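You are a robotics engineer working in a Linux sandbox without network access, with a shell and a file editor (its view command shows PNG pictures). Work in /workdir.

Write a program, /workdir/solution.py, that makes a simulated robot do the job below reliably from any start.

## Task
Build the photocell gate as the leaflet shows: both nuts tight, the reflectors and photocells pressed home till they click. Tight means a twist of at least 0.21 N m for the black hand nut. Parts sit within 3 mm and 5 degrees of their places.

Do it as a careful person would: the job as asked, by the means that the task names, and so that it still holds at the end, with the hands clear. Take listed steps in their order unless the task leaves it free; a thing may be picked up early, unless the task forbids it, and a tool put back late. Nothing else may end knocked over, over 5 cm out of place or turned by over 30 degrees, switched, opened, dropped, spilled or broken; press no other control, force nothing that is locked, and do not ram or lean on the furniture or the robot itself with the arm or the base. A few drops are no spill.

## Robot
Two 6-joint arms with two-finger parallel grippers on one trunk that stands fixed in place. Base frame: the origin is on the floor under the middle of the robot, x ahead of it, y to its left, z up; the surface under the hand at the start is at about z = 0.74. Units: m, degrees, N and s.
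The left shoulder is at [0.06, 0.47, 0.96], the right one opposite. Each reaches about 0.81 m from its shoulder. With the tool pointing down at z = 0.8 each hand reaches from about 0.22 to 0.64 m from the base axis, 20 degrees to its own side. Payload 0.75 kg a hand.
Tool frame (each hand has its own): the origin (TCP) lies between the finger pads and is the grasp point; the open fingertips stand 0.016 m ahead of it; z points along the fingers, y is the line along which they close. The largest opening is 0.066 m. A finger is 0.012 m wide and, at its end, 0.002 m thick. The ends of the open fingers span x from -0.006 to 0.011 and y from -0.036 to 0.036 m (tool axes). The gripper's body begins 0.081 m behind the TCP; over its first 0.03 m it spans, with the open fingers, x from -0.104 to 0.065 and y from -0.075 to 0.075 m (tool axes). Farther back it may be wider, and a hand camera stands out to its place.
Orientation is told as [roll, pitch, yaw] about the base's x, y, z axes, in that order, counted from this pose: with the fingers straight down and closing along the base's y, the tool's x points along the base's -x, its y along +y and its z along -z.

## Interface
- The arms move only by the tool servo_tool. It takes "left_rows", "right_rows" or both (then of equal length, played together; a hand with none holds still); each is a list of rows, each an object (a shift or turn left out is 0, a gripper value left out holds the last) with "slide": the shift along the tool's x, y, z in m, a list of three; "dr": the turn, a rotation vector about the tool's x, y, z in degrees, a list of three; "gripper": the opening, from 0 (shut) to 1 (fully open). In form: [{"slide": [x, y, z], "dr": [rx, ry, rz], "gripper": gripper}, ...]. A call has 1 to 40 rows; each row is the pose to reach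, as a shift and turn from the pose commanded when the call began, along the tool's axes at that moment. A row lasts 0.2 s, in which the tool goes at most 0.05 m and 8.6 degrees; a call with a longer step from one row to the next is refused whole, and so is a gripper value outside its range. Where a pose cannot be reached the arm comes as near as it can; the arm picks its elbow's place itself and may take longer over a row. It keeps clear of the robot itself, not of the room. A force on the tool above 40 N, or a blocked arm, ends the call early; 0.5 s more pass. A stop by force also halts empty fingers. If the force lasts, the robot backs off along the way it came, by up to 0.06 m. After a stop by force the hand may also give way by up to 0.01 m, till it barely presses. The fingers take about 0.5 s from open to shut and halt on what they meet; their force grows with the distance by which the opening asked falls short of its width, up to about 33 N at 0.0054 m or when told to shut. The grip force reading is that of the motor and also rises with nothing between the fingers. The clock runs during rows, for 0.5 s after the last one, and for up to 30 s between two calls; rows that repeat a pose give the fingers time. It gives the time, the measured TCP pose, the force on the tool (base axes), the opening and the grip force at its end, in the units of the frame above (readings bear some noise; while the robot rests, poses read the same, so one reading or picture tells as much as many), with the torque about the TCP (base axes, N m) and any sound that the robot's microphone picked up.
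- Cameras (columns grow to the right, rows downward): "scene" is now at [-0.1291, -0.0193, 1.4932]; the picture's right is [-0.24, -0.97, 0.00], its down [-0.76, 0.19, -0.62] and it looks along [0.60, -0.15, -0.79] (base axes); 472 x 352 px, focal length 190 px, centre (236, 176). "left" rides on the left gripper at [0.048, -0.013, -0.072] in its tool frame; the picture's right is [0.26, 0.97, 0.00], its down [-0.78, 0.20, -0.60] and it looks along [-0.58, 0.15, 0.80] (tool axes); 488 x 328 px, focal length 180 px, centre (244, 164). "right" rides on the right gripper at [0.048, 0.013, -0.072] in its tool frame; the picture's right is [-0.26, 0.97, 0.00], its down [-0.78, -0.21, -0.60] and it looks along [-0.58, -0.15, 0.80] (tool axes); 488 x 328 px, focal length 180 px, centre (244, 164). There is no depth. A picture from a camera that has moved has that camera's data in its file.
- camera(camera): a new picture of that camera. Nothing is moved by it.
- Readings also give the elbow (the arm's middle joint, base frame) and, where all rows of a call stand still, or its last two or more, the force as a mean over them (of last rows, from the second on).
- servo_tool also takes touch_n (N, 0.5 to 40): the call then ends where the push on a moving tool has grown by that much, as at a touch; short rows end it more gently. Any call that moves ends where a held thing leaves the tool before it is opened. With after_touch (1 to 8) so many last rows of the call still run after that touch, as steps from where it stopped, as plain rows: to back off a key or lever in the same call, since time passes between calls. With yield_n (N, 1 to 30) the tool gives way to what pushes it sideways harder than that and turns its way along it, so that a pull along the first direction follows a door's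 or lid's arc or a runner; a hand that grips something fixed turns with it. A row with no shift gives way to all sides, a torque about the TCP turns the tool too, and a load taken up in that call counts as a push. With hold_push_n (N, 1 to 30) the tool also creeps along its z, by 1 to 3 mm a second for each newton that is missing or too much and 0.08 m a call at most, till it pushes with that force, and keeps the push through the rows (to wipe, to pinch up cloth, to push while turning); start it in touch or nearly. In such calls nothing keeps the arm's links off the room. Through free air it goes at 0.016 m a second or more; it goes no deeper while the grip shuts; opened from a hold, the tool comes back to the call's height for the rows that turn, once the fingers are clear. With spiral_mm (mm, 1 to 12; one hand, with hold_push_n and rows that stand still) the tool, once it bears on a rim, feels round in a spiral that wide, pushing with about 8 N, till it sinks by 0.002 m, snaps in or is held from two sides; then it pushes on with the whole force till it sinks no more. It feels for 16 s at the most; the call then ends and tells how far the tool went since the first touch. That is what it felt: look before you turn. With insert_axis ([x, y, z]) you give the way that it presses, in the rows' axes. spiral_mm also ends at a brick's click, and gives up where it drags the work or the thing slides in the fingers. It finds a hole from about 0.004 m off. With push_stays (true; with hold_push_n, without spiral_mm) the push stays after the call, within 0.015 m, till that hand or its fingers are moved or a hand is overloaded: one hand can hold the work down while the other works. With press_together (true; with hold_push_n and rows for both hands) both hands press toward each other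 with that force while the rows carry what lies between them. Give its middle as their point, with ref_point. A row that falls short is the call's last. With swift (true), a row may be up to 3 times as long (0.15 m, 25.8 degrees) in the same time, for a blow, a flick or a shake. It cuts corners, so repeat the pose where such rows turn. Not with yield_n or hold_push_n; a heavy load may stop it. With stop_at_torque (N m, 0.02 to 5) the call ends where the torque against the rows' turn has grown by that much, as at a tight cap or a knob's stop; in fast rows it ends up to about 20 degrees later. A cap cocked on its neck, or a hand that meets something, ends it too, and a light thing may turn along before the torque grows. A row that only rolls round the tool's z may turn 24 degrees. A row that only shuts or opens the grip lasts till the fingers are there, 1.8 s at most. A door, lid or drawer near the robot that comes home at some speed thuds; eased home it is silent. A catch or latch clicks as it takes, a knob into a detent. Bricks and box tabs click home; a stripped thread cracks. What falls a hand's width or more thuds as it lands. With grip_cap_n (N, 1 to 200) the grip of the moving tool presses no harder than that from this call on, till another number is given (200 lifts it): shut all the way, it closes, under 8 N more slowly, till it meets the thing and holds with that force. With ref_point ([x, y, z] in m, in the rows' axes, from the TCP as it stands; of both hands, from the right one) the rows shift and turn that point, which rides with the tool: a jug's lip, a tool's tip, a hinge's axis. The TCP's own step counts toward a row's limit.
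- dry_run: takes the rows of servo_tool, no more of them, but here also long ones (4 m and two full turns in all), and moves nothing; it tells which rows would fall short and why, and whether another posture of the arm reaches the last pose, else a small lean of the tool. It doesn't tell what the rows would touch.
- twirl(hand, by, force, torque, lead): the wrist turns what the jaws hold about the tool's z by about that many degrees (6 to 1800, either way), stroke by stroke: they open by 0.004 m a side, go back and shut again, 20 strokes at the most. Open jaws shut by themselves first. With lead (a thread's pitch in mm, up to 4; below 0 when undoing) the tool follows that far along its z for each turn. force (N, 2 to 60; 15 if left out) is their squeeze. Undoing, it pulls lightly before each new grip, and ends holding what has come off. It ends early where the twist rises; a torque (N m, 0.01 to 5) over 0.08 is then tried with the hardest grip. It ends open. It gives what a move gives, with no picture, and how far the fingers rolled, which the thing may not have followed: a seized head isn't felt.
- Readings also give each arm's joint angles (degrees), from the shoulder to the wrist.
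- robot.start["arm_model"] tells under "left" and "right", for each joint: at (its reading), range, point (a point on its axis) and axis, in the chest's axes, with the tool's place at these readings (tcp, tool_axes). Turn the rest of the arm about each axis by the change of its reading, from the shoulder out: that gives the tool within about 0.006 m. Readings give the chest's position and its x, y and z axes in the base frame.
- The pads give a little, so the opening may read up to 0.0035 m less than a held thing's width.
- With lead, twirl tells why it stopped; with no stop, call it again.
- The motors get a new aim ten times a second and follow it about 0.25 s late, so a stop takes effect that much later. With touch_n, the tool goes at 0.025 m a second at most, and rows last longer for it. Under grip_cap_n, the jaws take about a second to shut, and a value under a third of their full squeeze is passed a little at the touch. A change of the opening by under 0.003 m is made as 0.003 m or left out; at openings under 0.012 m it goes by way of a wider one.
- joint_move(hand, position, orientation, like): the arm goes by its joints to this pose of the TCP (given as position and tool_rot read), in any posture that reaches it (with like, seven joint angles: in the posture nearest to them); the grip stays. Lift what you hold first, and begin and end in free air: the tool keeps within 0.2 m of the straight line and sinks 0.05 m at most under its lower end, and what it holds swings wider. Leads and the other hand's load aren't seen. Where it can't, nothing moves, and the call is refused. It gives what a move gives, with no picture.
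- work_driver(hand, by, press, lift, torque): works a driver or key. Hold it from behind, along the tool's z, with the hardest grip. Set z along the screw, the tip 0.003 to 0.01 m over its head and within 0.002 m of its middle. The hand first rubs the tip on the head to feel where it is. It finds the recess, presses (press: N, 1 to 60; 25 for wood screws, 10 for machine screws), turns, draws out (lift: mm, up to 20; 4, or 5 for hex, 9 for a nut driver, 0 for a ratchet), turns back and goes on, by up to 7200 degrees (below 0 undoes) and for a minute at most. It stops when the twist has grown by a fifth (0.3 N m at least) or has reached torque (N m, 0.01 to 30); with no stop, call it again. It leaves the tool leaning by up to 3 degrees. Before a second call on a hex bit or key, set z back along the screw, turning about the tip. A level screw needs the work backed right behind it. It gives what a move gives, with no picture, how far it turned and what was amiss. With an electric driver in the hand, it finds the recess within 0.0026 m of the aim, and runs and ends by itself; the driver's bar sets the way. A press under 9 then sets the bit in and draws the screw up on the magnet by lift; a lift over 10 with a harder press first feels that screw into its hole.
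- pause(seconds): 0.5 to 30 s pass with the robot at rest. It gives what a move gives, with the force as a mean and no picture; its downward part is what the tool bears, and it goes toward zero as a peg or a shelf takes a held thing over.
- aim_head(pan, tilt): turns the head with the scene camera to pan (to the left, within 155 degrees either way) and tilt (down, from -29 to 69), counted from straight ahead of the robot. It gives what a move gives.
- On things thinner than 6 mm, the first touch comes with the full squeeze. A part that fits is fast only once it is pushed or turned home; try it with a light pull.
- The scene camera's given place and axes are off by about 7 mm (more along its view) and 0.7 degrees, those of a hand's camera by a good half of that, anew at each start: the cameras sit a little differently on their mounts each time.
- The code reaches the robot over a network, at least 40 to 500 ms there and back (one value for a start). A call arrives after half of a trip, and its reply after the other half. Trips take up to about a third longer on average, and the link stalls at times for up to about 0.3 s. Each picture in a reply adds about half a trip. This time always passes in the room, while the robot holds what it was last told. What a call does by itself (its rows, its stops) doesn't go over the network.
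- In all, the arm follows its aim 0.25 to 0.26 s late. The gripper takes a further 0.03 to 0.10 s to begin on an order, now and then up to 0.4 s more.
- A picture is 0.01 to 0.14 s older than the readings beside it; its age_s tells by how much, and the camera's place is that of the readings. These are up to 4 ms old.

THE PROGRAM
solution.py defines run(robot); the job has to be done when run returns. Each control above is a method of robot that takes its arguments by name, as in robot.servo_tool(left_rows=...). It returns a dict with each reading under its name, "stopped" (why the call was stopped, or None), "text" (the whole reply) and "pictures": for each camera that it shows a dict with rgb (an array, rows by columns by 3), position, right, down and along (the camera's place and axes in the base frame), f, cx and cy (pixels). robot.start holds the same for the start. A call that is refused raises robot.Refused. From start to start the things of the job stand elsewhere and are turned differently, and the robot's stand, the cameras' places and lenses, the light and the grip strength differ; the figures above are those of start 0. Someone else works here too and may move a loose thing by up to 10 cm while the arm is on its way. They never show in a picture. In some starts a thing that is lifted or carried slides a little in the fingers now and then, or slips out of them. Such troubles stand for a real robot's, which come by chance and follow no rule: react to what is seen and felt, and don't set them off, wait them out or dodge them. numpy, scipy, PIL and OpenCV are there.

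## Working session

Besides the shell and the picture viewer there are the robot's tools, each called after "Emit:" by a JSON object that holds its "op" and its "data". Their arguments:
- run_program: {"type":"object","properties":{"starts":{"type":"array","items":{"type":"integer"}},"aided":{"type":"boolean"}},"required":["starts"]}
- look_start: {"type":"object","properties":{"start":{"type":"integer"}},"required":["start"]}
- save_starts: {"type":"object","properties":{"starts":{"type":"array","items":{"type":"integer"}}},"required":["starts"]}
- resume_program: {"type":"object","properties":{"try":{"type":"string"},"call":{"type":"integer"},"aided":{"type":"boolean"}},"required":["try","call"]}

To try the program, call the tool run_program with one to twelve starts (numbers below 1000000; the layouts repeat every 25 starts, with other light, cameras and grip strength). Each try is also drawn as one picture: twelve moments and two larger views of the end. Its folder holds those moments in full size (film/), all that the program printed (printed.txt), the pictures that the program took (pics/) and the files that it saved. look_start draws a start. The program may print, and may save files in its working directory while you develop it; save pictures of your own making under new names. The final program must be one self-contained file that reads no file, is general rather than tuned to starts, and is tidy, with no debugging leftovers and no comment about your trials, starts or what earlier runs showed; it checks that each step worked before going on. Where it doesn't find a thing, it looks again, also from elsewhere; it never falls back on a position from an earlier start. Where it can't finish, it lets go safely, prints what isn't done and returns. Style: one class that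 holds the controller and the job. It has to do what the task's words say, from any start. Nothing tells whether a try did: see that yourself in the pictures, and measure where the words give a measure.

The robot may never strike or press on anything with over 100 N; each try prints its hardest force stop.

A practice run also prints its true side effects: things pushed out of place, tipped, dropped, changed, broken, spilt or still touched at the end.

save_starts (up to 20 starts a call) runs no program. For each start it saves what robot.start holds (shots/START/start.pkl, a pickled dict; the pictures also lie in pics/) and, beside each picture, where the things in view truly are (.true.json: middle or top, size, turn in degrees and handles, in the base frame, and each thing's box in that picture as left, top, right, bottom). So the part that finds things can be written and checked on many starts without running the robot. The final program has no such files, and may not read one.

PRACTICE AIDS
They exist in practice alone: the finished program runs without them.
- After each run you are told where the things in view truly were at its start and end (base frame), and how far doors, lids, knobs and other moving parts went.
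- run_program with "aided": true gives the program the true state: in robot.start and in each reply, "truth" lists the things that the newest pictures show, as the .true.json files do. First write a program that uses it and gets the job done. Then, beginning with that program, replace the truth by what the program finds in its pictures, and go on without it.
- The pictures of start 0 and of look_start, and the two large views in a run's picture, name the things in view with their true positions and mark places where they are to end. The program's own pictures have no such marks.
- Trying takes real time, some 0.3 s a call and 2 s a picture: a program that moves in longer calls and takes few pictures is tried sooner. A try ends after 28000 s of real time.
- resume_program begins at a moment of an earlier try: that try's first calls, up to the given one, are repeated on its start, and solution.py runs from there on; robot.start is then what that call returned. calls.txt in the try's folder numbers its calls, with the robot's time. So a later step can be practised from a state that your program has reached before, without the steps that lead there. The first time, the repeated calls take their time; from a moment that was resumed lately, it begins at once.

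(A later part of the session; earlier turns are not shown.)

```bash
cd /workdir && ls && cat final.sh build.sh && cat src/e_plan.py
```

```text
__pycache__
an1.py
an10.py
an11.py
an12.py
an13.py
an14.py
an2.py
an20.py
an21.py
an22.py
an3.py
an4.py
an5.py
an6.py
an7.py
an8.py
an9.py
b1.py
b2.py
b3.py
bench.py
bias.py
build.sh
col.py
crop.py
dims.py
dims2.py
dims3.py
e031.txt
ed.py
endchk.py
ev.py
exp1.py
exp2.py
exp3.py
exp4.py
exp5.py
exp6.py
final.sh
finals
fit15.pkl
he.npy
kin.py
lay.py
lean.py
lean2.py
lib0.py
ly.py
ly2.py
ly3.py
mont.py
off.py
pics
plantest.py
reg.py
replay.py
rl.py
rp.py
runs
shots
sm.sh
solution.py
src
src022
src023
src026
src027
src031
st1.py
start0
t1.py
t2.py
t3.py
t4.py
t5.py
t6.py
tr.py
vis0.py
#!/bin/bash
cd /workdir; cat src/{a_geometry,b_models,b_parts,b_vision,c_filter,d_motion,e_plan,f_job}.py > solution.py && python3 -m py_compile solution.py && echo built final; md5sum solution.py
#!/bin/bash
# build.sh [tail.py]: development build
cd /workdir; cat src/{a_geometry,b_models,b_parts,b_vision,c_filter,d_motion,e_plan,f_job,z_dev}.py $1 > solution.py && python3 -m py_compile solution.py && echo built
    # ------------------------------------------------------------ planning

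    @staticmethod
    def awkward(hand, tool):
        """A cost for a tool pose: leaning, a turned wrist and a stretched arm are worse."""
        joints = backward(hand, tool)
        return (angle(tool[:3, 2], -Z) / 25 + (joints[5] / 90) ** 2 + (joints[3] / 40) ** 2 + ramp(-joints[2], -55, -30)
                + 1.5 * ramp(joints[1], 64, 70)
                + 2 * (norm(tool[:2, 2]) > 0.1) * max(0, tool[2, 0]))

    def workable(self, hand, kind, tool, obstacles, rise=0.0):
        """The room around a hand that comes down to a tool pose and opens there; below zero if it cannot."""
        shape, above = gripper(hand, HANDLING[kind].opening), lifted(tool, rise + HOVER)
        if over_table(shape, tool) < 1.5 * MM or not (self.reaches(hand, tool) and self.reaches(hand, above, 0.5)):
            return -1
        return min(self.room(shape, pose, obstacles) for pose in [tool] + line(tool, above, 0.03)) - 2.5 * MM

    @staticmethod
    def rise(thing):
        """How far a thing has to be lifted to be free."""
        depth = HANDLING[thing.kind].depth * MM + STUD * (thing.kind == "block") if thing.parent else 0
        return max(depth + 0.02, 0.03)

    def picks(self, hand, thing, pose, grasps, obstacles, sequel=lambda grasp: 0):
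        """The grasps that can be taken on a thing at a pose, the best first. Costs are only worked out as needed."""
        tools = pose @ grasps.poses
        wrists = tools[:, :3, 3] - tools[:, :3, 2] * WRIST - SHOULDER[hand]
        likely = np.flatnonzero((tools[:, 2, 2] < -0.45) & (np.abs(tools[:, 2, 1]) < 0.3) & (norm(wrists) < 0.61))
        queue = [(grasps.costs[k], 0, k) for k in likely]
        heapify(queue)
        while queue and queue[0][0] < np.inf:
            cost, stage, k = heappop(queue)
            if stage == 0:
                heappush(queue, (cost + self.awkward(hand, tools[k]) + sequel(grasps.poses[k]), 1, k))
            elif stage == 1:
                room = self.workable(hand, thing.kind, tools[k], obstacles, self.rise(thing) - 0.03)
                if room > -4 * MM:
                    heappush(queue, (cost + 3 * ramp(-room, -0.012, 0) - 2 * min(room, 0) / MM, 2, k))
            else:
                yield cost, grasps.poses[k]

    def entries(self, kind, place):
        """The poses, all alike, at which a part begins to go on at its place."""
        base = self.pose(self.base)
        if kind in ("reflector", "post"):
            mouth = apply(base, np.array([place, 0, HANDLING[kind].seat + HANDLING[kind].depth]) * MM)
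        elif kind == "photocell":
            mouth = apply(self.pose(self.fitted("bar", 0)), np.array([place, 0, 15]) * MM)
        elif kind == "bar":
            tips = [apply(self.pose(self.fitted("post", x)), Z * 143 * MM) for x in POST_PLACES]
            mouth, base = np.mean(tips, 0), turn(Z, heading(tips[1] - tips[0]) - heading(base[:3, 0])) @ base
        else:
            mouth = apply(self.pose(self.fitted("post", place)), Z * (113 if kind == "block" else 143) * MM)
        return [frame(mouth, base[:3, :3]) @ turn(Z, spin) for spin in range(90 * (kind == "block"), 360, HANDLING[kind].period)]

    def best_entry(self, kind, place, grasp):
        """The cost and the number of the best of those poses for a grasp, if the hand has room at any."""
        obstacles = self.obstacles(*[self.fitted("post", place)] if kind == "block" else [])
        depth, options = HANDLING[kind].depth * MM, []
        tools = [lifted(entry, -depth) @ grasp for entry in self.entries(kind, place)]
        for cost, k in sorted((self.awkward("left", tool), k) for k, tool in enumerate(tools)):
            if options and cost > min(options)[0]:
                break
            room = self.workable("left", kind, tools[k], obstacles, depth + STUD * (kind == "block")) + 2 * MM
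            if room > 0:
                options.append((cost + 2 * ramp(-room, -0.008, 0), k))
        return min(options, default=None)

    def fitting_grasp(self, thing, pose, place):
        """The cost of the best grasp with which the left hand takes a part from a pose to its place, and the grasp."""
        if pose[2, 2] < 0.9 and thing.kind != "post":
            return None
        for cost, grasp in islice(self.picks("left", thing, pose, grasp_set(thing.kind, "fit"), self.obstacles(thing)), 12):
            if place is None or self.best_entry(thing.kind, place, grasp):
                return cost, grasp
        return None

    def free_spots(self, thing, obstacles):
        """Places on the table for a thing with their costs, the best first: roomy, and near the left arm."""
        spots = grid(np.arange(0.2, 0.7, 0.02), np.arange(-0.4, 0.6, 0.02))
        points = np.vstack([apply(pose, shape.probes) for shape, pose, _ in obstacles])
        needs = 0.7 * np.clip(points[:, 2] - TABLE - 0.05, 0, 0.09)
        size = norm(thing.shape.half[:2]) if thing.kind != "bar" else 0.03
        room = np.min([cKDTree(points[needs >= need, :2]).query(spots)[0] - need
                       for need in (0, 0.02, 0.04, 0.06) if np.any(needs >= need)], 0) - size
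        reach = norm(spots - SHOULDER["left"][:2])
        costs = (3 * ramp(-room, -0.05, 0) + 15 * np.maximum(reach - 0.53, 0) + 3 * (reach > 0.56)
                 + 2 * norm(spots - self.middle(thing)[:2]) + 2 * ramp(self.off_table(spots), -0.1, -0.03))
        good = np.flatnonzero((room > 5 * MM) & (self.off_table(spots) < -0.025 - size) & (reach > 0.27))
        return np.c_[costs, spots][good[np.argsort(costs[good])]]

    @staticmethod
    def rests(hand, kind, grasp):
        """Poses on the table that a grasp allows, with costs: the more moves are left to upright, the higher."""
        if kind in ("block", "bar"):
            attitudes = [(0, UPRIGHT), (0, UPSIDE_DOWN)] + [(20, ON_END), (20, inverse(ON_END)), (40, ON_SIDE),
                                                           (40, inverse(ON_SIDE))] * (kind == "block")
        else:
            sideways = turn(unit(grasp[:3, 1] * [1, 1, 0]), 90)
            attitudes = [(0, UPRIGHT), (20, sideways), (20, inverse(sideways)), (40, UPSIDE_DOWN)]
        for cost, rest in attitudes:
            _, roll, pitch = rest[2, :3] @ grasp[:3, :3]
            if abs(roll) < 0.3 and pitch < -0.49:
                rest = on_table(kind, frame(-(rest[:3, :3] @ MODELS[kind].middle)) @ rest)
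                drop = max(1.6 * MM - over_table(gripper(hand, HANDLING[kind].opening), rest @ grasp), 0)
                yield cost + 4 * drop / MM + 8 * (1 + pitch) ** 2, lifted(rest, drop)

    def put_down_pose(self, hand, thing, grasp, spots, obstacles):
        """The cost of the best pose in which a hand can set a thing down with a grasp, and that pose."""
        best = (np.inf, None)
        for rest_cost, rest in self.rests(hand, thing.kind, grasp):
            tool = rest @ grasp
            for cost, *spot in spots[norm(spots[:, 1:] - SHOULDER[hand][:2]) < 0.59 + WRIST * norm(tool[:2, 2])][:40]:
                if rest_cost + cost + angle(tool[:3, 2], -Z) / 25 > best[0]:
                    break
                for swing in (0, 30, -30, 60, -60):
                    yaw = heading(spot - SHOULDER[hand][:2]) + swing - heading(np.cross(tool[:3, 1], Z))
                    pose = frame((*spot, 0)) @ turn(Z, yaw) @ rest
                    total = rest_cost + cost + self.awkward(hand, pose @ grasp)
                    if (total < best[0] and self.workable(hand, thing.kind, pose @ grasp, obstacles) > 4 * MM
                            and self.room(thing.shape, pose, obstacles) > 0.012):
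                        best = (total, pose)
        return best

    def site(self):
        """The room that the finished gate takes up, as a list of obstacles."""
        return [(MODELS["gate"], self.base.local, 0)]

    def plan_move(self, thing, keep_out):
        """The hand, the grasp and the new pose that best bring a thing upright within the left arm's reach."""
        obstacles, best = self.obstacles(thing), (np.inf, None)
        spots = self.free_spots(thing, obstacles + keep_out)
        for hand in HANDS:
            def sequel(grasp):
                return min((cost for cost, _ in self.rests(hand, thing.kind, squared(thing.kind, grasp))), default=np.inf)

            tried, least = [], np.min(spots[norm(spots[:, 1:] - SHOULDER[hand][:2]) < 0.66, 0], initial=50)
            for cost, grasp in self.picks(hand, thing, self.pose(thing), grasp_set(thing.kind, "move"), obstacles, sequel):
                if cost + least > best[0] or len(tried) > 30:
                    break
                held = squared(thing.kind, grasp)
                attitude = np.r_[held[2, :3], held[2, 3] * 20, held[0, :3] * (thing.kind == "block")]
                if not any(norm(attitude - other) < 0.01 for other in tried):
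                    tried.append(attitude)
                    more, pose = self.put_down_pose(hand, thing, held, spots, obstacles)
                    best = min(best, (cost - sequel(grasp) + more, (hand, grasp, pose)), key=lambda option: option[0])
        return best[1]

    def base_trouble(self, pose):
        """How hard it is to build on the base at a pose: out of the left arm's reach, or where its hand needs room."""
        stations = apply(pose, np.array([[x, 0, 0] for x in POST_PLACES + PEG_PLACES]) * MM)[:, :2]
        reach, shoulder = norm(stations - SHOULDER["left"][:2]), SHOULDER["left"][:2]
        needed = [(HANDOVER, 0.17)] + [(self.middle(post)[:2], 0.145) for post in self.all_of("post") if post.seat is None]
        needed += [(shoulder + 0.58 * unit(bar.local[:2, 3] - shoulder), 0.17) for bar in self.all_of("bar")
                   if norm(bar.local[:2, 3] - shoulder) > 0.58]
        return (60 * max(reach.max() - 0.5, 0) + 60 * max(0.26 - reach.min(), 0)
                + 200 * max(stations[:, 1].max() + 0.145 - WALL, 0)
                + sum(80 * max(distance - norm(stations - place).min(), 0) for place, distance in needed))

    @staticmethod
    def bar_trouble(pose):
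        """How far the left hand has to lean to grip the middle of the bar at a pose."""
        leans = np.arange(-60, 61, 5)
        wrists = apply(pose, np.c_[np.sin(leans * DEG), 0 * leans, np.cos(leans * DEG)] * (WRIST + 0.02)) - SHOULDER["left"]
        return np.min(np.abs(leans) / 12 + 150 * np.maximum(norm(wrists) - 0.575, 0))

    @staticmethod
    def grazed(shape, poses, things, margin):
        """The things that a shape comes within a margin of on its way, and nearer than it starts."""
        return [thing for thing in things if min(gap(shape, pose, thing.shape, thing.local) for pose in poses)
                < min(gap(shape, poses[0], thing.shape, thing.local) - 2 * MM, margin)]

    def plan_tow(self, thing, trouble):
        """The cheapest straight pull at one end of a long thing: hand, grasp, poses on the way and parts in the way."""
        start, loose = self.pose(thing), [other for other in self.things if other is not thing and self.is_loose(other)]
        fixed, now, options = self.obstacles(thing, *loose), trouble(start), []
        for end in POST_PLACES:
            for pull in grid(np.arange(0.24, 0.6, 0.02), np.arange(-0.1, 0.58, 0.02)) - apply(start, X * end * MM)[:2]:
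                if norm(pull) > 0.02 and pull @ start[:2, 0] * np.sign(end) > -0.5 * norm(pull):
                    cost = trouble(towed(start, end * MM, pull, [1])[0])
                    if cost < now - 0.7:
                        options.append((cost + 4 * norm(pull), end, tuple(pull)))
        best = (np.inf, None)
        for cost, end, pull in sorted(options):
            if cost > best[0]:
                break
            poses = towed(start, end * MM, np.array(pull), np.linspace(0, 1, int(norm(np.array(pull)) / 0.025) + 2))
            least = min(self.room(thing.shape, start, fixed) - 2 * MM, 0.012)
            if (self.off_table(apply(poses[-1], thing.shape.hull)).max() > -0.015
                    or any(self.room(thing.shape, pose, fixed) < least for pose in poses[::-1])):
                continue
            in_way = self.grazed(thing.shape, poses, loose, 0.022)
            obstacles = self.obstacles(thing, *in_way)
            for hand in HANDS if cost + 0.7 * len(in_way) < best[0] else ():
                for more, grasp in islice(self.picks(hand, thing, start, grasp_set(thing.kind, end), obstacles), 6):
                    tools, total = [pose @ grasp for pose in poses], cost + 0.3 * more + 0.7 * len(in_way)
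                    if total < best[0] and all(self.workable(hand, thing.kind, tool, fixed) > 0 for tool in tools[::-2]):
                        rest = [other for other in loose if not any(other is blocker for blocker in in_way)]
                        brushed = self.grazed(gripper(hand, HANDLING[thing.kind].opening), tools, rest, 0.015)
                        best = min(best, (total + 0.7 * len(brushed), (hand, grasp, poses, in_way + brushed)),
                                   key=lambda option: option[0])
        return best[1]

    def plan_rake(self, bar):
        """The hand and the two poses between which its open fingers best draw the bar toward the robot."""
        start, obstacles, best = bar.local, self.obstacles(bar), (np.inf, None)
        for hand in HANDS:
            for cost, grasp in islice(self.picks(hand, bar, start, straddles(), obstacles), 40):
                # The bar swings about a point on the other side of its middle.
                place = round(apply(grasp, PAD)[0], 3) or MM
                hitch, pivot = apply(start, [X * place, -X * 0.009 / place])
                for more, length in enumerate((0.06, 0.035)):
                    pull = -length * start[:3, 1] * np.sign(start[0, 1])
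                    end = frame(pivot) @ turn(Z, heading(hitch + pull - pivot) - heading(hitch - pivot)) @ frame(-pivot) @ start
                    if (cost + 3 * more < best[0] and self.workable(hand, "bar", frame(pull) @ start @ grasp, obstacles) > 0
                            and self.room(bar.shape, end, self.obstacles(bar, *self.all_of("leaflet"))) > -3 * MM):
                        best = (cost + 3 * more, (hand, start @ grasp, frame(pull) @ start @ grasp))
        return best[1]

    @staticmethod
    def is_loose(thing):
        return thing.parent is None and thing.kind not in FIXED + ("base",)
```

```bash
cd /workdir && cp -r src src033 && cat ed.py && cat plantest.py && cat src/d_motion.py
```

```text
A='src/a_geometry.py';M='src/b_models.py';PA='src/b_parts.py';V='src/b_vision.py';F='src/c_filter.py';D='src/d_motion.py';PL='src/e_plan.py';J='src/f_job.py';ZD='src/z_dev.py'
def sub(p,a,b,n=1):
    s=open(p).read();assert s.count(a)>=1,(p,a);assert n==0 or s.count(a)==1,('several',p,a);open(p,'w').write(s.replace(a,b))
def between(p,a,b,new):
    s=open(p).read();i=s.index(a);j=s.index(b,i+1) if b else len(s);open(p,'w').write(s[:i]+new+s[j:])
# planning on true layouts, without the robot
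from off import *
import json
def world(s):
    T={}
    for st in (s,s+25):
      for c in ['scene','left','right']:
        f=f'shots/{st}/pics/000_{c}.true.json'
        if os.path.exists(f):
            for t in json.load(open(f))['things']: T.setdefault((t['name'],tuple(np.round(t['centre'],2))),t)
    r=Fake({},{});r.start=pickle.load(open(f'shots/{s}/start.pkl','rb'));g=GateBuilder(r)
    g.table_edge=np.array([[-1,0,.21],[1,0,-1.],[0,1,-.65],[0,-1,-.6]]);D=doubts(1,1,1,1);dx=.05*(s==17)
    for t in T.values():
        k=NAME[t['name']]
        if k=='post' or any(norm(g.middle(x)-t['centre'])<.015 for x in g.all_of(k)): continue
        p=frame([*t['centre'][:2],TABLE])@turn(Z,t['yaw'])
        if k=='block': p=p@turn(Z,90)
        if k=='leaflet': p=p@frame([0,-.0965,0])
        if t['tilt']>45: p=on_table(k,p@ON_SIDE@frame(-MODELS[k].middle))
        g.add(k,None,p,D)
    g.admit('stand',frame([.56+dx,.27,TABLE])@turn(Z,90),D);g.add('rack',None,frame([.587+dx,-.225,TABLE])@turn(Z,90),D)
    g.base=g.all_of('base')[0];return g
def P(p): return '(%.2f,%.2f,%.0f)'%(p[0,3],p[1,3],heading(p[:3,0]))
def shift(g,t,keep=()):
    pl=g.plan_move(t,keep)
    if not pl: return f' !{t.kind}{P(t.local)}'
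    h,gr,p=pl;o=f' {t.kind[:3]}{h[0]}{angle((p@gr)[:3,2],-Z):.0f}';t.local=p;return o
def tow(g,t,tr):
    if tr(t.local)<1: return ' ok'
    pl=g.plan_tow(t,tr)
    if not pl: return ' !TOW'
    h,gr,ps,way=pl;o=f' tow{h[0]}{angle((ps[0]@gr)[:3,2],-Z):.0f}{P(ps[0])}>{P(ps[-1])}'
    for x in way: o+=shift(g,x,[(t.shape,p,.02) for p in ps])
    t.local=ps[-1];return o+' |'
if __name__=='__main__':
  for s in map(int,sys.argv[1:]):
    g=world(s);t0=time.time();o=f'{s}:'+tow(g,g.base,g.base_trouble)
    if g.base_trouble(g.base.local)>2: o+=tow(g,g.base,g.base_trouble)
    o+=' T%.1f'%g.base_trouble(g.base.local)
    for kind,places in (('reflector',PEG_PLACES),('post',POST_PLACES),('block',POST_PLACES),('bar',(0,)),('nut',POST_PLACES),('photocell',PEG_PLACES)):
        for pl in places:
            c=[t for t in g.all_of(kind) if t.seat is None]
            if not c: continue
            t=min(c,key=lambda t:norm(g.middle(t)-[.25,0,.74]))
            for k in range(3):
                f=g.fitting_grasp(t,g.pose(t),pl)
                if f: break
                o+=(x:=tow(g,t,g.bar_trouble) if kind=='bar' and g.bar_trouble(t.local)>2.5 else shift(g,t))
                if x.startswith(' !'): break
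            else: o+=f' !FIT{kind}'
            if f and angle(f[1][:3,2],-Z)>1: o+=f' [{kind[:3]} lean {angle(f[1][:3,2],-Z):.0f}]'
            g.attach(t,g.base,frame(np.array([pl,0,HANDLING[kind].seat])*MM)@turn(Z,90*(kind=='block')),doubts(1,1,1,1));t.seat=pl;g.fitted[kind,pl]=t
    print(o,'%.0fs'%(time.time()-t0),flush=True)
    # ------------------------------------------------------------ moving

    def call(self, control, **arguments):
        try:
            self.reading = {**self.reading, **getattr(self.robot, control)(**arguments)}
        except self.robot.Refused as refusal:
            raise Setback(f"{control} was refused: {refusal}") from refusal
        self.sounds += self.reading["text"].lower()

    def joints_for(self, hand, pose, rounds=3):
        """Joint readings at which the tool truly has a pose."""
        joints = backward(hand, pose)
        for _ in range(rounds):
            joints = backward(hand, forward(hand, joints) @ inverse(calibrated(hand, joints, self.errors[hand])) @ pose)
        return joints

    def reaches(self, hand, pose, spare=1.0):
        if norm(pose[:3, 3] - pose[:3, 2] * WRIST - SHOULDER[hand]) > 0.61:
            return False
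        joints = self.joints_for(hand, pose, 1)
        return bool(np.all(joints > JOINT_LOW + spare * JOINT_SPARE) and np.all(joints < JOINT_HIGH - spare * JOINT_SPARE))

    def held(self, hand):
        return next((thing for thing in self.things if thing.parent == hand), None)

    def obstacles(self, *left_out):
        return SURROUNDINGS + [(thing.shape, self.pose(thing), 0.008 * (thing.kind == "leaflet")) for thing in self.things
                               if thing.parent not in HANDS and not any(thing is other for other in left_out)]

    @staticmethod
    def room(shape, pose, obstacles):
        return min((gap(shape, pose, other, at) - margin for other, at, margin in obstacles), default=FAR)

    def command(self, hand, steps, opening=None, **options):
        """Commands a series of joint angles. Tells whether the arm got through unstopped."""
        rows = []
        for before, after in zip([self.aim[hand]] + steps, steps):
            change = untwist(inverse(forward(hand, before)) @ forward(hand, after))
            count = int(max(norm(change[:3]) / 0.03, norm(change[3:]) / 0.13, np.abs(after - before).max() / 8.2)) + 1
            rows += [before + (after - before) * (k + 1) / count for k in range(count)]
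        grip = {} if opening is None else {"gripper": min(opening / WIDEST, 1)}
        for first in range(0, len(rows), 40):
            batch, start = rows[first:first + 40], inverse(forward(hand, self.aim[hand]))
            changes = [untwist(start @ forward(hand, joints)) for joints in batch]
            self.call("servo_tool", **options, **{hand + "_rows": [
                dict(slide=change[:3].tolist(), dr=np.degrees(change[3:]).tolist(), **grip) for change in changes]})
            if self.reading["stopped"] or "out of reach" in self.reading["text"]:
                # The robot now commands the pose at which it stopped, which can only be guessed.
                lead = np.minimum(SAG + FRICTION, 0) if self.reading["stopped"] else SAG
                self.aim[hand], self.aim_known[hand] = self.joints(hand) + lead, False
                return False
            self.aim[hand] = batch[-1]
        return True

    def follow(self, hand, poses, opening=None, **options):
        """Moves the tool through true poses, with each joint's command ahead by its friction."""
        steps, before = [], self.joints(hand)
        lead = np.clip(self.aim[hand] - before - SAG, -FRICTION, FRICTION)
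        for pose in poses:
            joints = self.joints_for(hand, pose, 2)
            lead = np.clip(lead + 4 * (joints - before), -FRICTION, FRICTION)
            steps.append(np.clip(joints + SAG + lead, JOINT_LOW, JOINT_HIGH))
            before = joints
        return self.command(hand, steps, opening, **options)

    def glide(self, hand, goal, step=6 * MM, opening=None, **options):
        """Moves the tool on a straight line and slows down at its end."""
        start = self.tool(hand)
        poses = line(start, goal, step)
        return self.follow(hand, poses[:-1] + line(([start] + poses)[-2], goal, step / 2.5), opening, **options)

    def swings(self, hand, point):
        """For a degree of each joint: how far a point of the tool goes, and how far the tool turns about the upright."""
        joints, columns = self.joints(hand), []
        for step in np.eye(6) / 2:
            before, after = (calibrated(hand, joints + side * step, self.errors[hand]) for side in (-1, 1))
            columns.append(np.r_[apply(after, point) - apply(before, point), untwist(after @ inverse(before))[5]])
        return np.transpose(columns)

    def nudges(self, hand, point, shifts):
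        """Turns of the wrist's light joints that shift a point of the tool sideways."""
        return np.array(shifts) @ np.pad(np.linalg.pinv(self.swings(hand, point)[[0, 1, 3], 3:])[:, :2].T, ((0, 0), (3, 0)))

    def bear(self, hand, point, forces, shifts=((0, 0),)):
        """Bears down with a point of the tool, by the give of the joints: a series of forces, and shifts sideways."""
        yields = -np.outer(forces, self.swings(hand, point)[2]) / DEG / STIFFNESS
        return self.command(hand, list(self.joints(hand) + SAG + yields + self.nudges(hand, point, shifts)))

    def settle(self, hand, goal, point, tolerance):
        """Brings a point of the tool to where it is in the goal pose. The last bit is left to the wrist."""
        for _ in range(5):
            joints, miss = self.joints(hand), apply(goal, point) - apply(self.tool(hand), point)
            near = abs(miss[2]) < 2.5 * MM and norm(untwist(inverse(goal) @ self.tool(hand))[3:]) < 1.2 * DEG
            if near and norm(miss[:2]) < tolerance:
                return
            change = self.joints_for(hand, goal) - joints
            if near and norm(miss[:2]) < 2.5 * MM:
                change = 0.8 * self.nudges(hand, point, miss[:2])
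            lead, way = self.aim[hand] - joints - SAG, np.sign(change)
            target = joints + SAG + np.where(np.abs(change) > LEAST_STEP, change + way * np.maximum(way * lead, FRICTION), 0.5 * lead)
            if not self.command(hand, list(np.linspace(self.aim[hand], target, 4)[1:]) + [target]):
                return

    def grip(self, hand, opening, force=FULL_GRIP):
        """Sets the opening (millimetres; 0 grips) and tells what it has become."""
        self.command(hand, [self.aim[hand]] * (3 if force == FULL_GRIP else 6), opening, grip_cap_n=force)
        return self.opening(hand) / MM

    def roll(self, hand, degrees, **options):
        """Turns the wrist's last joint alone; below zero is clockwise."""
        return self.command(hand, [self.aim[hand] + np.eye(6)[5] * degrees] * 2, **options)

    def find_aim(self, hand):
        """In free air: makes the commanded pose a known one again."""
        if not self.aim_known[hand]:
            joints = np.clip(self.joints(hand) + SAG, JOINT_LOW + 1, JOINT_HIGH - 1)
            pose = forward(hand, joints) @ DOWN
            with suppress(Setback):
                self.call("joint_move", hand=hand, position=pose[:3, 3].tolist(),
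                          orientation=Rotation.from_matrix(pose[:3, :3]).as_euler("xyz", degrees=True).tolist())
                self.aim[hand], self.aim_known[hand] = joints, True

    def raised(self, hand, pose, height):
        """A pose lifted to a height, and drawn toward the shoulder as far as the arm's reach asks for."""
        pose = lifted(pose, max(height - pose[2, 3], 0))
        for _ in range(12):
            if self.reaches(hand, pose, 0.5):
                break
            pose = frame(unit((SHOULDER[hand] - pose[:3, 3] + pose[:3, 2] * WRIST) * [1, 1, 0]) * 0.01) @ pose
        return pose

    def route(self, hand, goal):
        """The lowest way to a pose on which the hand and its load keep clear of everything."""
        start, load, obstacles = self.tool(hand), self.held(hand), self.obstacles()
        shapes = [(gripper(hand, round(self.opening(hand) / MM) if load else WIDEST), np.eye(4))]
        shapes += [(load.shape, load.local)] if load else []

        def free(pose):
            return min(min(self.room(shape, pose @ local, obstacles), over_table(shape, pose @ local)) for shape, local in shapes)

        # The room that is asked for grows with the way from either end; an end that is hemmed in is left straight upward.
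        ends = [(pose, free(pose) - 2 * MM, 0.15 if free(pose) > 0 else 3) for pose in (start, goal)]
        best = (-np.inf, None)
        for height in np.r_[0, max(start[2, 3], goal[2, 3]) + np.arange(0, 0.26, 0.025)]:
            first, last = self.raised(hand, start, height), self.raised(hand, goal, height)
            a, b = self.joints_for(hand, first), self.joints_for(hand, last)
            count = int(max(norm(first[:3, 3] - last[:3, 3]) / 0.022, np.abs(a - b).max() / 7)) + 2
            middle = [calibrated(hand, joints, self.errors[hand]) for joints in np.linspace(a, b, count)]
            poses, spare = line(start, first, 0.015) + middle + [last] + line(last, goal, 0.012), np.inf
            for pose in poses:
                wanted = min([0.018] + [least + growth * norm((pose - end)[:2, 3]) for end, least, growth in ends])
                spare = min(spare, free(pose) - wanted)
                if spare < best[0]:
                    break
            if spare > best[0]:
                best = (spare, poses)
            if spare >= 0:
                break
        return best[1]

    def travel(self, hand, goal, opening=None):
        """Takes a hand through free air to a pose, with the other arm out of its way."""
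        other = HANDS[hand == "left"]
        if goal is not PARK[hand]:
            self.park(other)
        for _ in range(3):
            self.find_aim(hand)
            if self.follow(hand, self.route(hand, goal), opening):
                break
            self.check_load(hand)
            self.glide(hand, self.raised(hand, self.tool(hand), self.tool(hand)[2, 3] + 0.04))
        self.check_load(hand)

    def park(self, hand):
        if norm(self.tool(hand)[:3, 3] - PARK[hand][:3, 3]) > 0.05:
            self.travel(hand, PARK[hand], None if self.held(hand) else WIDEST)

    def check_load(self, hand):
        """Raises Setback if the fingers have lost what they held."""
        load = self.held(hand)
        for _ in range(5):
            if not load or self.reading[hand + "_grasp_force"] > 5 and self.opening(hand) / MM > 0.6 * HANDLING[load.kind].width:
                return
            if self.grip(hand, 0) < 0.6 * HANDLING[load.kind].width:
                break
        self.forget(load)
        raise Setback(f"the {load.kind} slipped out of the fingers")
```

```bash
cd /workdir && cat src/f_job.py
```

```text
    # ------------------------------------------------------------ finding things

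    def peek(self, hand, point, swing=0):
        """Looks at a point with a hand's camera. Tells whether the hand could get there."""
        for distance, lean in grid((0.3, 0.36), range(0, 60, 5)):
            tool = turn(Z, heading(point - SHOULDER[hand]) + swing) @ turn(Y, -lean) @ DOWN
            tool = frame(point - apply(tool, CAMERA[hand][:3, 3] + distance * unit(Z - X / 3))) @ tool
            if tool[2, 3] > 0.915 and self.reaches(hand, tool) and self.room(gripper(hand, WIDEST), tool, self.obstacles()) > 0.02:
                self.travel(hand, tool, WIDEST)
                self.look(hand)
                return True
        return False

    def overview(self, pan=0):
        for hand in HANDS:
            self.park(hand)
        self.call("aim_head", pan=pan, tilt=50)
        self.look("scene")

    def survey(self):
        """A first look at everything, which also calibrates the arms against each other."""
        self.overview()
        for hand, side in (("right", -1), ("left", 1)):
            for base in self.all_of("base"):
                self.peek(hand, self.middle(base))
            for point in TABLE_POINTS[:4]:
                self.peek(hand, point * [1, side, 1])

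    def search(self):
        """Looks around, first where something was last seen, until every part is found."""
        lost = self.last_seen[:-3:-1]
        table = [point * [1, side, 1] for point in TABLE_POINTS for side in (1, -1)]
        for swing in (0, 65, -65):
            doubtful = [self.middle(thing) for thing in self.things if thing.trust < 1 and thing.kind in HANDLING]
            for point in doubtful + lost + [None] + table:
                if not self.missing():
                    break
                if point is None:
                    self.overview(swing / 4)
                else:
                    any(self.peek(hand, point, swing) for hand in (HANDS if point[1] > -0.02 else HANDS[::-1]))
        self.not_found = self.missing()

    # ------------------------------------------------------------ handling parts

    def confirm(self, hand, thing, planned):
        """Looks at a thing that is about to be gripped. Raises Setback if it is not as planned."""
        self.look(hand)
        if not (self.knows(thing) and self.fits(thing.fit)):
            thing.trust = min(thing.trust, 0)
            raise Setback(f"the {thing.kind} is not where it was")
        change = untwist(inverse(planned) @ self.pose(thing))
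        if norm(change[:3]) > 0.012 or norm(change[3:]) > 10 * DEG:
            raise Setback(f"the {thing.kind} does not lie as it seemed to")

    def take_hold(self, hand, thing, grasp):
        """Comes down on a thing and closes the fingers on it."""
        width, opening, planned = HANDLING[thing.kind].width, HANDLING[thing.kind].opening, self.pose(thing)
        self.travel(hand, lifted(planned @ grasp, HOVER), WIDEST)
        self.confirm(hand, thing, planned)
        if self.room(gripper(hand, opening), self.pose(thing) @ grasp, self.obstacles(thing)) < -4 * MM:
            raise Setback(f"something is in the way of the {thing.kind}")
        if norm((self.pose(thing) @ grasp - self.tool(hand))[:2, 3]) > 4.5 * MM:
            self.settle(hand, lifted(self.pose(thing) @ grasp, HOVER), PAD, 3 * MM)
        self.glide(hand, lifted(self.pose(thing) @ grasp, 0.018), opening=opening)
        self.confirm(hand, thing, planned)
        self.glide(hand, self.pose(thing) @ grasp)
        self.settle(hand, self.pose(thing) @ grasp, PAD, 1.2 * MM)
        local = inverse(self.tool(hand)) @ self.pose(thing)
        if not -5 < self.grip(hand, 0) - width < 4:
            self.grip(hand, opening)
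            self.glide(hand, lifted(self.tool(hand), HOVER))
            self.loosen(thing, doubts(4, 0, 0, 5))
            self.look(hand)
            raise Setback(f"the fingers did not close well on the {thing.kind}")
        # The pads centre the thing and square it up; along them it stays as it was.
        error = untwist(frame(-PAD) @ local @ grasp @ frame(PAD)) * [1, 0, 1, 0, 1, 0]
        local = frame(PAD) @ twist(error) @ frame(-PAD) @ inverse(squared(thing.kind, grasp))
        self.attach(thing, hand, local, GRIP_DOUBT)

    def inspect_load(self, hand):
        """Looks how the held thing sits in the fingers now, and tells whether that was seen. Raises Setback if it is gone."""
        for _ in range(2):
            self.check_load(hand)
            self.look(hand)
            if self.fits(self.held(hand).fit):
                return True
        return False

    def pick(self, hand, thing, grasp):
        rise = self.rise(thing)
        self.take_hold(hand, thing, grasp)
        self.lifted_kinds.add(thing.kind)
        self.glide(hand, lifted(self.tool(hand), rise))
        self.inspect_load(hand)

    def let_go(self, hand, parent, local, spread, rise=HOVER):
        """Opens the fingers on a thing that now stands by itself, rises, and looks at it."""
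        thing = self.held(hand)
        self.grip(hand, HANDLING[thing.kind].opening)
        self.attach(thing, parent, local, spread)
        self.glide(hand, lifted(self.tool(hand), rise), 10 * MM)
        self.grip(hand, WIDEST)
        self.look(hand)
        thing.trust = 2 * self.fits(thing.fit)

    def put_down(self, hand, pose):
        thing = self.held(hand)
        self.travel(hand, lifted(pose @ inverse(thing.local), 0.018))
        self.inspect_load(hand)
        if self.room(thing.shape, pose, self.obstacles()) < 2 * MM:
            raise Setback(f"the place for the {thing.kind} is taken")
        self.glide(hand, lifted(pose @ inverse(thing.local), -1.5 * MM), 4 * MM)
        self.check_load(hand)
        if norm((self.pose(thing) - pose)[:3, 3]) > 0.015:
            raise Setback(f"the {thing.kind} does not get down to the table")
        rest = self.rested(thing.kind, self.pose(thing))
        self.let_go(hand, None, rest, resting_doubts(rest, 2))

    def set_aside(self, hand):
        """Puts down what a hand holds, wherever there is room."""
        thing = self.held(hand)
        if thing:
            obstacles = self.obstacles()
            spots = self.free_spots(thing, obstacles + self.site())
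            pose = self.put_down_pose(hand, thing, inverse(thing.local), spots, obstacles)[1]
            if pose is None:
                raise Setback(f"there is no room to put down the {thing.kind}")
            self.put_down(hand, pose)

    def move(self, thing, keep_out=None):
        """Takes a loose thing to a better place. Tells whether there was a way to."""
        plan = self.plan_move(thing, keep_out or self.site())
        if plan:
            hand, grasp, pose = plan
            self.pick(hand, thing, grasp)
            self.put_down(hand, pose)
        return bool(plan)

    def tow(self, thing, trouble):
        """Slides a long thing to where it gives less trouble, or first moves a part that is in its way."""
        plan = self.plan_tow(thing, trouble)
        if not plan:
            return False
        hand, grasp, poses, in_way = plan
        if in_way:
            swept = [(thing.shape, pose, 0.02) for pose in poses] + [(gripper(hand, WIDEST), pose @ grasp, 0) for pose in poses]
            site = [(MODELS["gate"], poses[-1], 0)] if thing is self.base else self.site()
            return any(self.move(other, swept + site) for other in in_way)
        self.take_hold(hand, thing, grasp)
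        lag = np.zeros(3)
        try:
            for pose in poses[1:] + [poses[-1]] * 2:
                goal = pose @ grasp
                self.follow(hand, line(frame(lag) @ self.tool(hand), frame(lag) @ goal, 0.01))
                lag = lag + 0.8 * (goal - self.tool(hand))[:3, 3] * [1, 1, 0]
                lag *= min(1, 0.055 / norm(lag))
                self.check_load(hand)
            self.follow(hand, line(frame(0.5 * lag) @ self.tool(hand), self.tool(hand), 0.01))
        finally:
            if self.held(hand):
                self.let_go(hand, None, self.rested(thing.kind, self.pose(thing)), doubts(4, 0.3, 0.1, 4))
        return True

    def rake(self, bar):
        """Draws a bar that no hand can grip nearer, with open fingers. Tells whether there was a way to."""
        plan, planned = self.plan_rake(bar), bar.local
        if not plan:
            return False
        hand, start, end = plan
        self.travel(hand, lifted(start, HOVER), WIDEST)
        self.confirm(hand, bar, planned)
        change = bar.local @ inverse(planned)
        self.glide(hand, lifted(change @ start, 0.015))
        self.settle(hand, lifted(change @ start, 0.015), PAD, 2 * MM)
        for pose in (start, end, lifted(end, HOVER)):
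            self.glide(hand, change @ pose)
        self.forget(bar)
        self.search()
        return True

    def bring_near(self, thing):
        """Makes a part easier for the left hand to take. Tells whether anything could be done."""
        far_bar = thing.kind == "bar" and thing.parent is None and self.bar_trouble(thing.local) > 2.5
        if far_bar and (self.tow(thing, self.bar_trouble) or self.rake(thing)):
            return True
        near = [other for other in self.things if self.is_loose(other) and norm(self.middle(other) - self.middle(thing)) < 0.12]
        near.sort(key=lambda other: norm(self.middle(other) - self.middle(thing)))
        return self.move(thing) or any(self.move(other, self.site() + [(thing.shape, self.pose(thing), 0.05)])
                                       for other in near if other is not thing)

    def fetch(self, kind, place):
        """Gets a part of a kind into the left hand, gripped so that it can be fitted at a place."""
        for _ in range(8):
            parts = sorted((thing for thing in self.all_of(kind) if thing.seat is None and thing.trust > 0),
                           key=lambda thing: (thing.parent is not self.base, thing.trust < 2, norm(self.middle(thing)[:2] - HANDOVER)))
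            for thing in parts:
                found = self.fitting_grasp(thing, self.pose(thing), place)
                if found:
                    self.pick("left", thing, found[1])
                    return thing
            if not any(self.bring_near(thing) for thing in parts):
                break
        self.not_found = []
        raise Setback(f"no {kind} can be got hold of")

    # ------------------------------------------------------------ fitting parts

    def touch_pose(self, thing, place, entry):
        return self.entries(thing.kind, place)[entry] @ inverse(thing.local) @ frame(X * AIM_OFF.get(thing.kind, 0))

    def confirm_base(self, planned):
        """Raises Setback if the last picture speaks against the base, with what is built on it, being near a planned pose."""
        shown = [other.fit for other in self.things if other.fit and (other is self.base or other.seat is not None)]
        if sum(fit.size for fit in shown) > 20 and not any(map(self.fits, shown)):
            self.base.trust = min(self.base.trust, 0)
        if self.base.trust < 1 or norm((self.base.local - planned)[:3, 3]) > 0.02:
            raise Setback("the base is not where it was")

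    def bring(self, thing, place):
        """Carries the held part to above its place, and tells in which of its like poses it is to go on."""
        found, planned = self.best_entry(thing.kind, place, inverse(thing.local)), self.base.local
        if not found:
            raise Setback(f"there is no room to fit the {thing.kind}")
        height, aside = STUD + 0.015 if thing.kind == "block" else 0.018, LOOK_FROM.get(thing.kind, (0, 0, 0))
        self.travel("left", lifted(self.touch_pose(thing, place, found[1]), height) @ frame(aside))
        self.inspect_load("left")
        self.confirm_base(planned)
        if thing.kind in LOOK_FROM:
            self.glide("left", lifted(self.touch_pose(thing, place, found[1]), height - 7 * MM))
        return found[1]

    def line_up(self, thing, place, entry, shift):
        """Holds the part just above where it goes on, shifted sideways. Gives the tool's pose at first touch."""
        touch = frame(shift) @ self.touch_pose(thing, place, entry)
        self.glide("left", lifted(touch, 5 * MM), 4 * MM)
        for _ in range(3):
            before, planned = touch @ inverse(self.tool("left")), self.base.local
            if not self.inspect_load("left"):
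                raise Setback(f"it is not clear how the {thing.kind} sits in the fingers")
            self.confirm_base(planned)
            touch = frame(shift) @ self.touch_pose(thing, place, entry)
            change = norm(apply(touch @ inverse(self.tool("left")) - before, self.middle(thing)))
            self.settle("left", lifted(touch, 4 * MM), thing.local[:3, 3], 0.7 * MM)
            if change < 1.5 * MM:
                break
        return touch

    def sunk(self, thing, touch):
        """How far the held part is below where it first touches."""
        return apply(touch - self.tool("left"), thing.local[:3, 3])[2]

    def feel_in(self, thing, touch):
        """Lowers the held part step by step, with a small circling push where it sticks. Tells whether it has sunk in."""
        around, enough = np.arange(16) * np.pi / 4, HANDLING[thing.kind].sure * MM
        # A photocell would swing in the fingers under such a push.
        widths = [] if thing.kind == "photocell" else [4 * MM, 2 * MM]
        self.glide("left", lifted(touch, -1.5 * MM), 2.5 * MM)
        while self.sunk(thing, touch) < enough:
            before = self.sunk(thing, touch)
            self.glide("left", lifted(touch, -before - 3.5 * MM), 2.5 * MM)
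            self.check_load("left")
            if self.sunk(thing, touch) < min(before + 1.5 * MM, enough):
                if not widths:
                    return False
                circle = widths.pop() * np.c_[np.cos(around), np.sin(around)]
                self.bear("left", thing.local[:3, 3], [12], np.r_[circle, np.zeros((2, 2))])
        return True

    def press_home(self, thing, touch):
        """Takes a part that has found its way down to its seat. Tells whether it got there, with a click if it has one."""
        depth, foot = HANDLING[thing.kind].depth * MM, thing.local[:3, 3]
        if thing.kind == "nut":
            return True
        # A block is let slide the last bit by itself, or its post would meet the palm.
        rest = depth - self.sunk(thing, touch) - 0.013 * (thing.kind == "block")
        self.glide("left", frame(apply(self.tool("left") - touch, foot) - Z * rest) @ touch, 4 * MM)
        self.check_load("left")
        if thing.kind == "block":
            return self.sunk(thing, touch) > depth / 2
        for force in (12, 20, 27, 33) if thing.kind in CLICKING else (12,):
            self.bear("left", foot, [force - 4, force, force])
            if self.clicked() or self.sunk(thing, touch) > depth + 0.015:
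                break
        self.bear("left", foot, [force / 2, 0])
        self.check_load("left")
        # A post that sticks halfway rights itself and drops once it is let go.
        enough = depth / 2 if thing.kind == "post" else depth - 4 * MM
        return self.clicked() if thing.kind in CLICKING else self.sunk(thing, touch) > enough

    def clicked(self):
        return "snap" in self.sounds or "click" in self.sounds

    def insert(self, thing, place):
        """Puts the held part on at its place and lets it go there."""
        entry, seat, patience = self.bring(thing, place), seat_pose(thing.kind, place), len(SHIFTS)
        for shift in SHIFTS:
            touch = self.line_up(thing, place, entry, self.base.local[:3, :2] @ shift)
            if not self.best_entry(thing.kind, place, inverse(thing.local)):
                raise Setback(f"the {thing.kind} has slid too far in the fingers")
            entered = self.feel_in(thing, touch)
            if entered and self.press_home(thing, touch):
                break
            self.glide("left", lifted(self.tool("left"), self.sunk(thing, touch) + 0.01), 4 * MM)
            self.loosen(self.base, doubts(0.7, 0, 0, 0.4))
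            patience -= 6 if entered else 1
            if patience <= 0:
                raise Setback(f"the {thing.kind} does not go on")
        if thing.kind == "nut":
            self.roll("left", -STROKE - self.aim["left"][5], stop_at_torque=0.15)
            seat = lifted(seat, 7 * MM)
        self.let_go("left", self.base, seat, doubts(0.7, 3, 1.5, 2), HOVER + 0.085 * (thing.kind == "block"))

    def sits(self, thing, seat):
        """Tells whether a part that was left at its seat has clicked, or else is seen to sit there."""
        if thing.kind in CLICKING:
            return self.clicked()
        error = untwist(inverse(seat) @ thing.local)
        home = error[2] < 2.5 * MM and norm(error[:2]) < 3 * MM and norm(error[3:]) < 4.5 * DEG
        return self.knows(thing) and self.fits(thing.fit) and (home or thing.kind == "nut")

    def accept(self, thing, place):
        """Enters a part that was left at its place as fitted. In doubt it is looked at from other sides."""
        seat = seat_pose(thing.kind, place)
        for swing in (0, 50, -50):
            if self.knows(thing) and not self.sits(thing, seat):
                self.loosen(thing, doubts(0.5, 2, 1, 1))
                self.peek("left", self.middle(thing), swing)
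        if not self.sits(thing, seat):
            raise Setback(f"the {thing.kind} does not sit well")
        if thing.kind == "nut":
            self.attach(thing, self.base, lifted(seat, (thing.local - seat)[2, 3]), doubts(0.6, 2, 0.3, 1))
        else:
            self.attach(thing, self.base, seat, doubts(0.6, 0.4, 0.4, 1))
        thing.seat, thing.trust = place, 3

    def look_at_seat(self, kind, place):
        """Sees whether a part that was lost above its place has fallen into it."""
        seat = self.base.local @ seat_pose(kind, place)
        if norm((self.tool("left") - seat)[:2, 3]) < 0.1:
            self.glide("left", self.raised("left", self.tool("left"), self.tool("left")[2, 3] + HANDLING[kind].depth * MM + HOVER))
            self.grip("left", WIDEST)
            thing = self.add(kind, self.base, lifted(seat_pose(kind, place), 3 * MM), doubts(0.7, 4, 1.5, 2))
            self.look("left")
            if self.fits(thing.fit) and thing.fit.match > 0.7:
                self.accept(thing, place)
            else:
                self.forget(thing)

    def wind_up(self, degrees):
        """Lifts the open fingers clear of the bar and turns the wrist back to an angle."""
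        self.glide("left", lifted(self.tool("left"), 0.014))
        self.roll("left", degrees - self.aim["left"][5])

    def reach_round(self, nut, point):
        """Lowers the open fingers round a nut on its stud, with a point of the tool on its axis."""
        for _ in range(2):
            self.loosen(nut, doubts(0.2, 1.2, 0, 0))
            self.look("left")
            if self.fits(nut.fit):
                break
        else:
            self.forget(nut)
            raise Setback("the nut is not on its stud")
        middle = np.r_[self.middle(nut)[:2], self.base.local[2, 3] + (HANDLING["nut"].seat + 12) * MM]
        goal = frame(middle) @ turn(Z, heading(self.tool("left")[:3, 1]) - 90) @ DOWN @ frame(-point)
        if norm((goal - self.tool("left"))[:2, 3]) > 6 * MM:
            self.glide("left", lifted(goal, 0.02))
        self.glide("left", goal)
        self.settle("left", goal, point, 1.2 * MM)

    def twist_felt(self, degrees):
        """Turns the wrist on a little, and tells the twist that it then bears."""
        self.roll("left", -degrees)
        return self.reading["left_torque"][2]

    def tighten(self, nut):
        """Turns a seated nut on in small steps with the full grip. Gives the most twist beyond the wrist's friction."""
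        self.wind_up(90)
        friction = np.mean([self.twist_felt(6) for _ in range(5)])
        self.reach_round(nut, PAD)
        self.grip("left", 0)
        twists, most = [0, 0], 0
        while most < TWIST and len(twists) < 28 and self.opening("left") / MM > HANDLING["nut"].width - 4.5:
            twists.append(self.twist_felt(2 if twists[-1] > 0.1 else 5) - friction)
            most = max(most, np.mean(twists[-3:]))
        self.grip("left", WIDEST)
        return most

    def screw_down(self, nut):
        """Runs a nut down its stud stroke by stroke, with a light grip, and then tightens it."""
        above = frame(self.middle(nut) + Z * HOVER) @ turn(Z, heading(self.middle(nut) - SHOULDER["left"])) @ DOWN
        if norm((above - self.tool("left"))[:3, 3]) > 0.03:
            self.travel("left", above, WIDEST)
        stops = 0
        for _ in range(16):
            self.wind_up(STROKE)
            self.reach_round(nut, PAD * Z)
            self.grip("left", 0, LIGHT_GRIP)
            stops = 0 if self.roll("left", -2 * STROKE, stop_at_torque=0.09) else stops + 1
            self.grip("left", WIDEST)
            seated = stops and nut.local[2, 3] / MM < HANDLING["nut"].seat + 1 + 1.5 * stops
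            tight = seated and self.tighten(nut) > LEAST_TWIST
            if tight:
                break
        self.glide("left", lifted(self.tool("left"), HOVER), 10 * MM)
        if not tight:
            raise Setback("the nut does not get tight")

    # ------------------------------------------------------------ the job

    def place_base(self):
        """Slides the base toward where it is best built on. Tells whether that is done."""
        return self.base_trouble(self.base.local) < 1.5 or not self.tow(self.base, self.base_trouble)

    def clear_site(self):
        """Moves a part that the growing gate would hem in. Tells whether none is left."""
        for thing in filter(self.is_loose, self.things):
            distance, obstacles = self.room(thing.shape, thing.local, self.site()), self.obstacles(thing) + self.site()
            if norm(self.middle(thing) - self.middle(self.base)) < 0.3 and thing.kind != "reflector" and (distance < 0.012 or not any(
                    cost < 6 for hand in HANDS for cost, _ in islice(
                        self.picks(hand, thing, thing.local, grasp_set(thing.kind, "move"), obstacles), 1))):
                if self.move(thing):
                    return False
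        return True

    def prepare(self):
        """Makes the site ready to build on; the base is only slid while it is bare of posts. Tells whether that is done."""
        return (self.fitted("post", POST_PLACES[0]) or self.place_base()) and self.clear_site()

    def fit(self, kind, place):
        """One step of the leaflet."""
        try:
            if not self.fitted(kind, place):
                thing, self.sounds = self.fetch(kind, place), ""
                self.insert(thing, place)
                self.accept(thing, place)
            if kind == "nut":
                self.screw_down(self.fitted(kind, place))
        except Setback:
            if kind in self.missing() and not self.held("left"):
                self.look_at_seat(kind, place)
            raise
        return True

    def attempt(self, step, *arguments):
        """Repeats a step until it tells that it is done; before each go the hands are emptied and lost parts found."""
        patience = 12
        while patience > 0:
            patience -= 1
            try:
                for hand in HANDS:
                    self.set_aside(hand)
                if self.missing() not in ([], self.not_found):
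                    self.search()
                if step(*arguments):
                    return True
            except (Setback, ValueError) as setback:
                print("Setback:", setback)
                patience -= 2
        return False

    def build(self):
        """Does the job, and crosses off each step that is done."""
        with suppress(Setback):
            self.survey()
        rounds = 0
        while self.steps and rounds < 3:
            self.attempt(self.prepare)
            if self.attempt(self.fit, *self.steps[0]):
                self.steps, rounds = self.steps[1:], 0
            else:
                rounds += 1

    def finish(self):
        """Leaves the hands empty and clear of the work, and tells how far the job has got."""
        for hand in HANDS:
            for _ in range(3):
                with suppress(Setback):
                    self.set_aside(hand)
                    self.park(hand)
        for kind, place in self.steps:
            print(f"Not done: the {kind} at {place} mm from the middle of the base.")
        if not self.steps:
            print("The gate is built.")


def run(robot):
    builder = GateBuilder(robot)
    try:
        builder.build()
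    finally:
        builder.finish()
```

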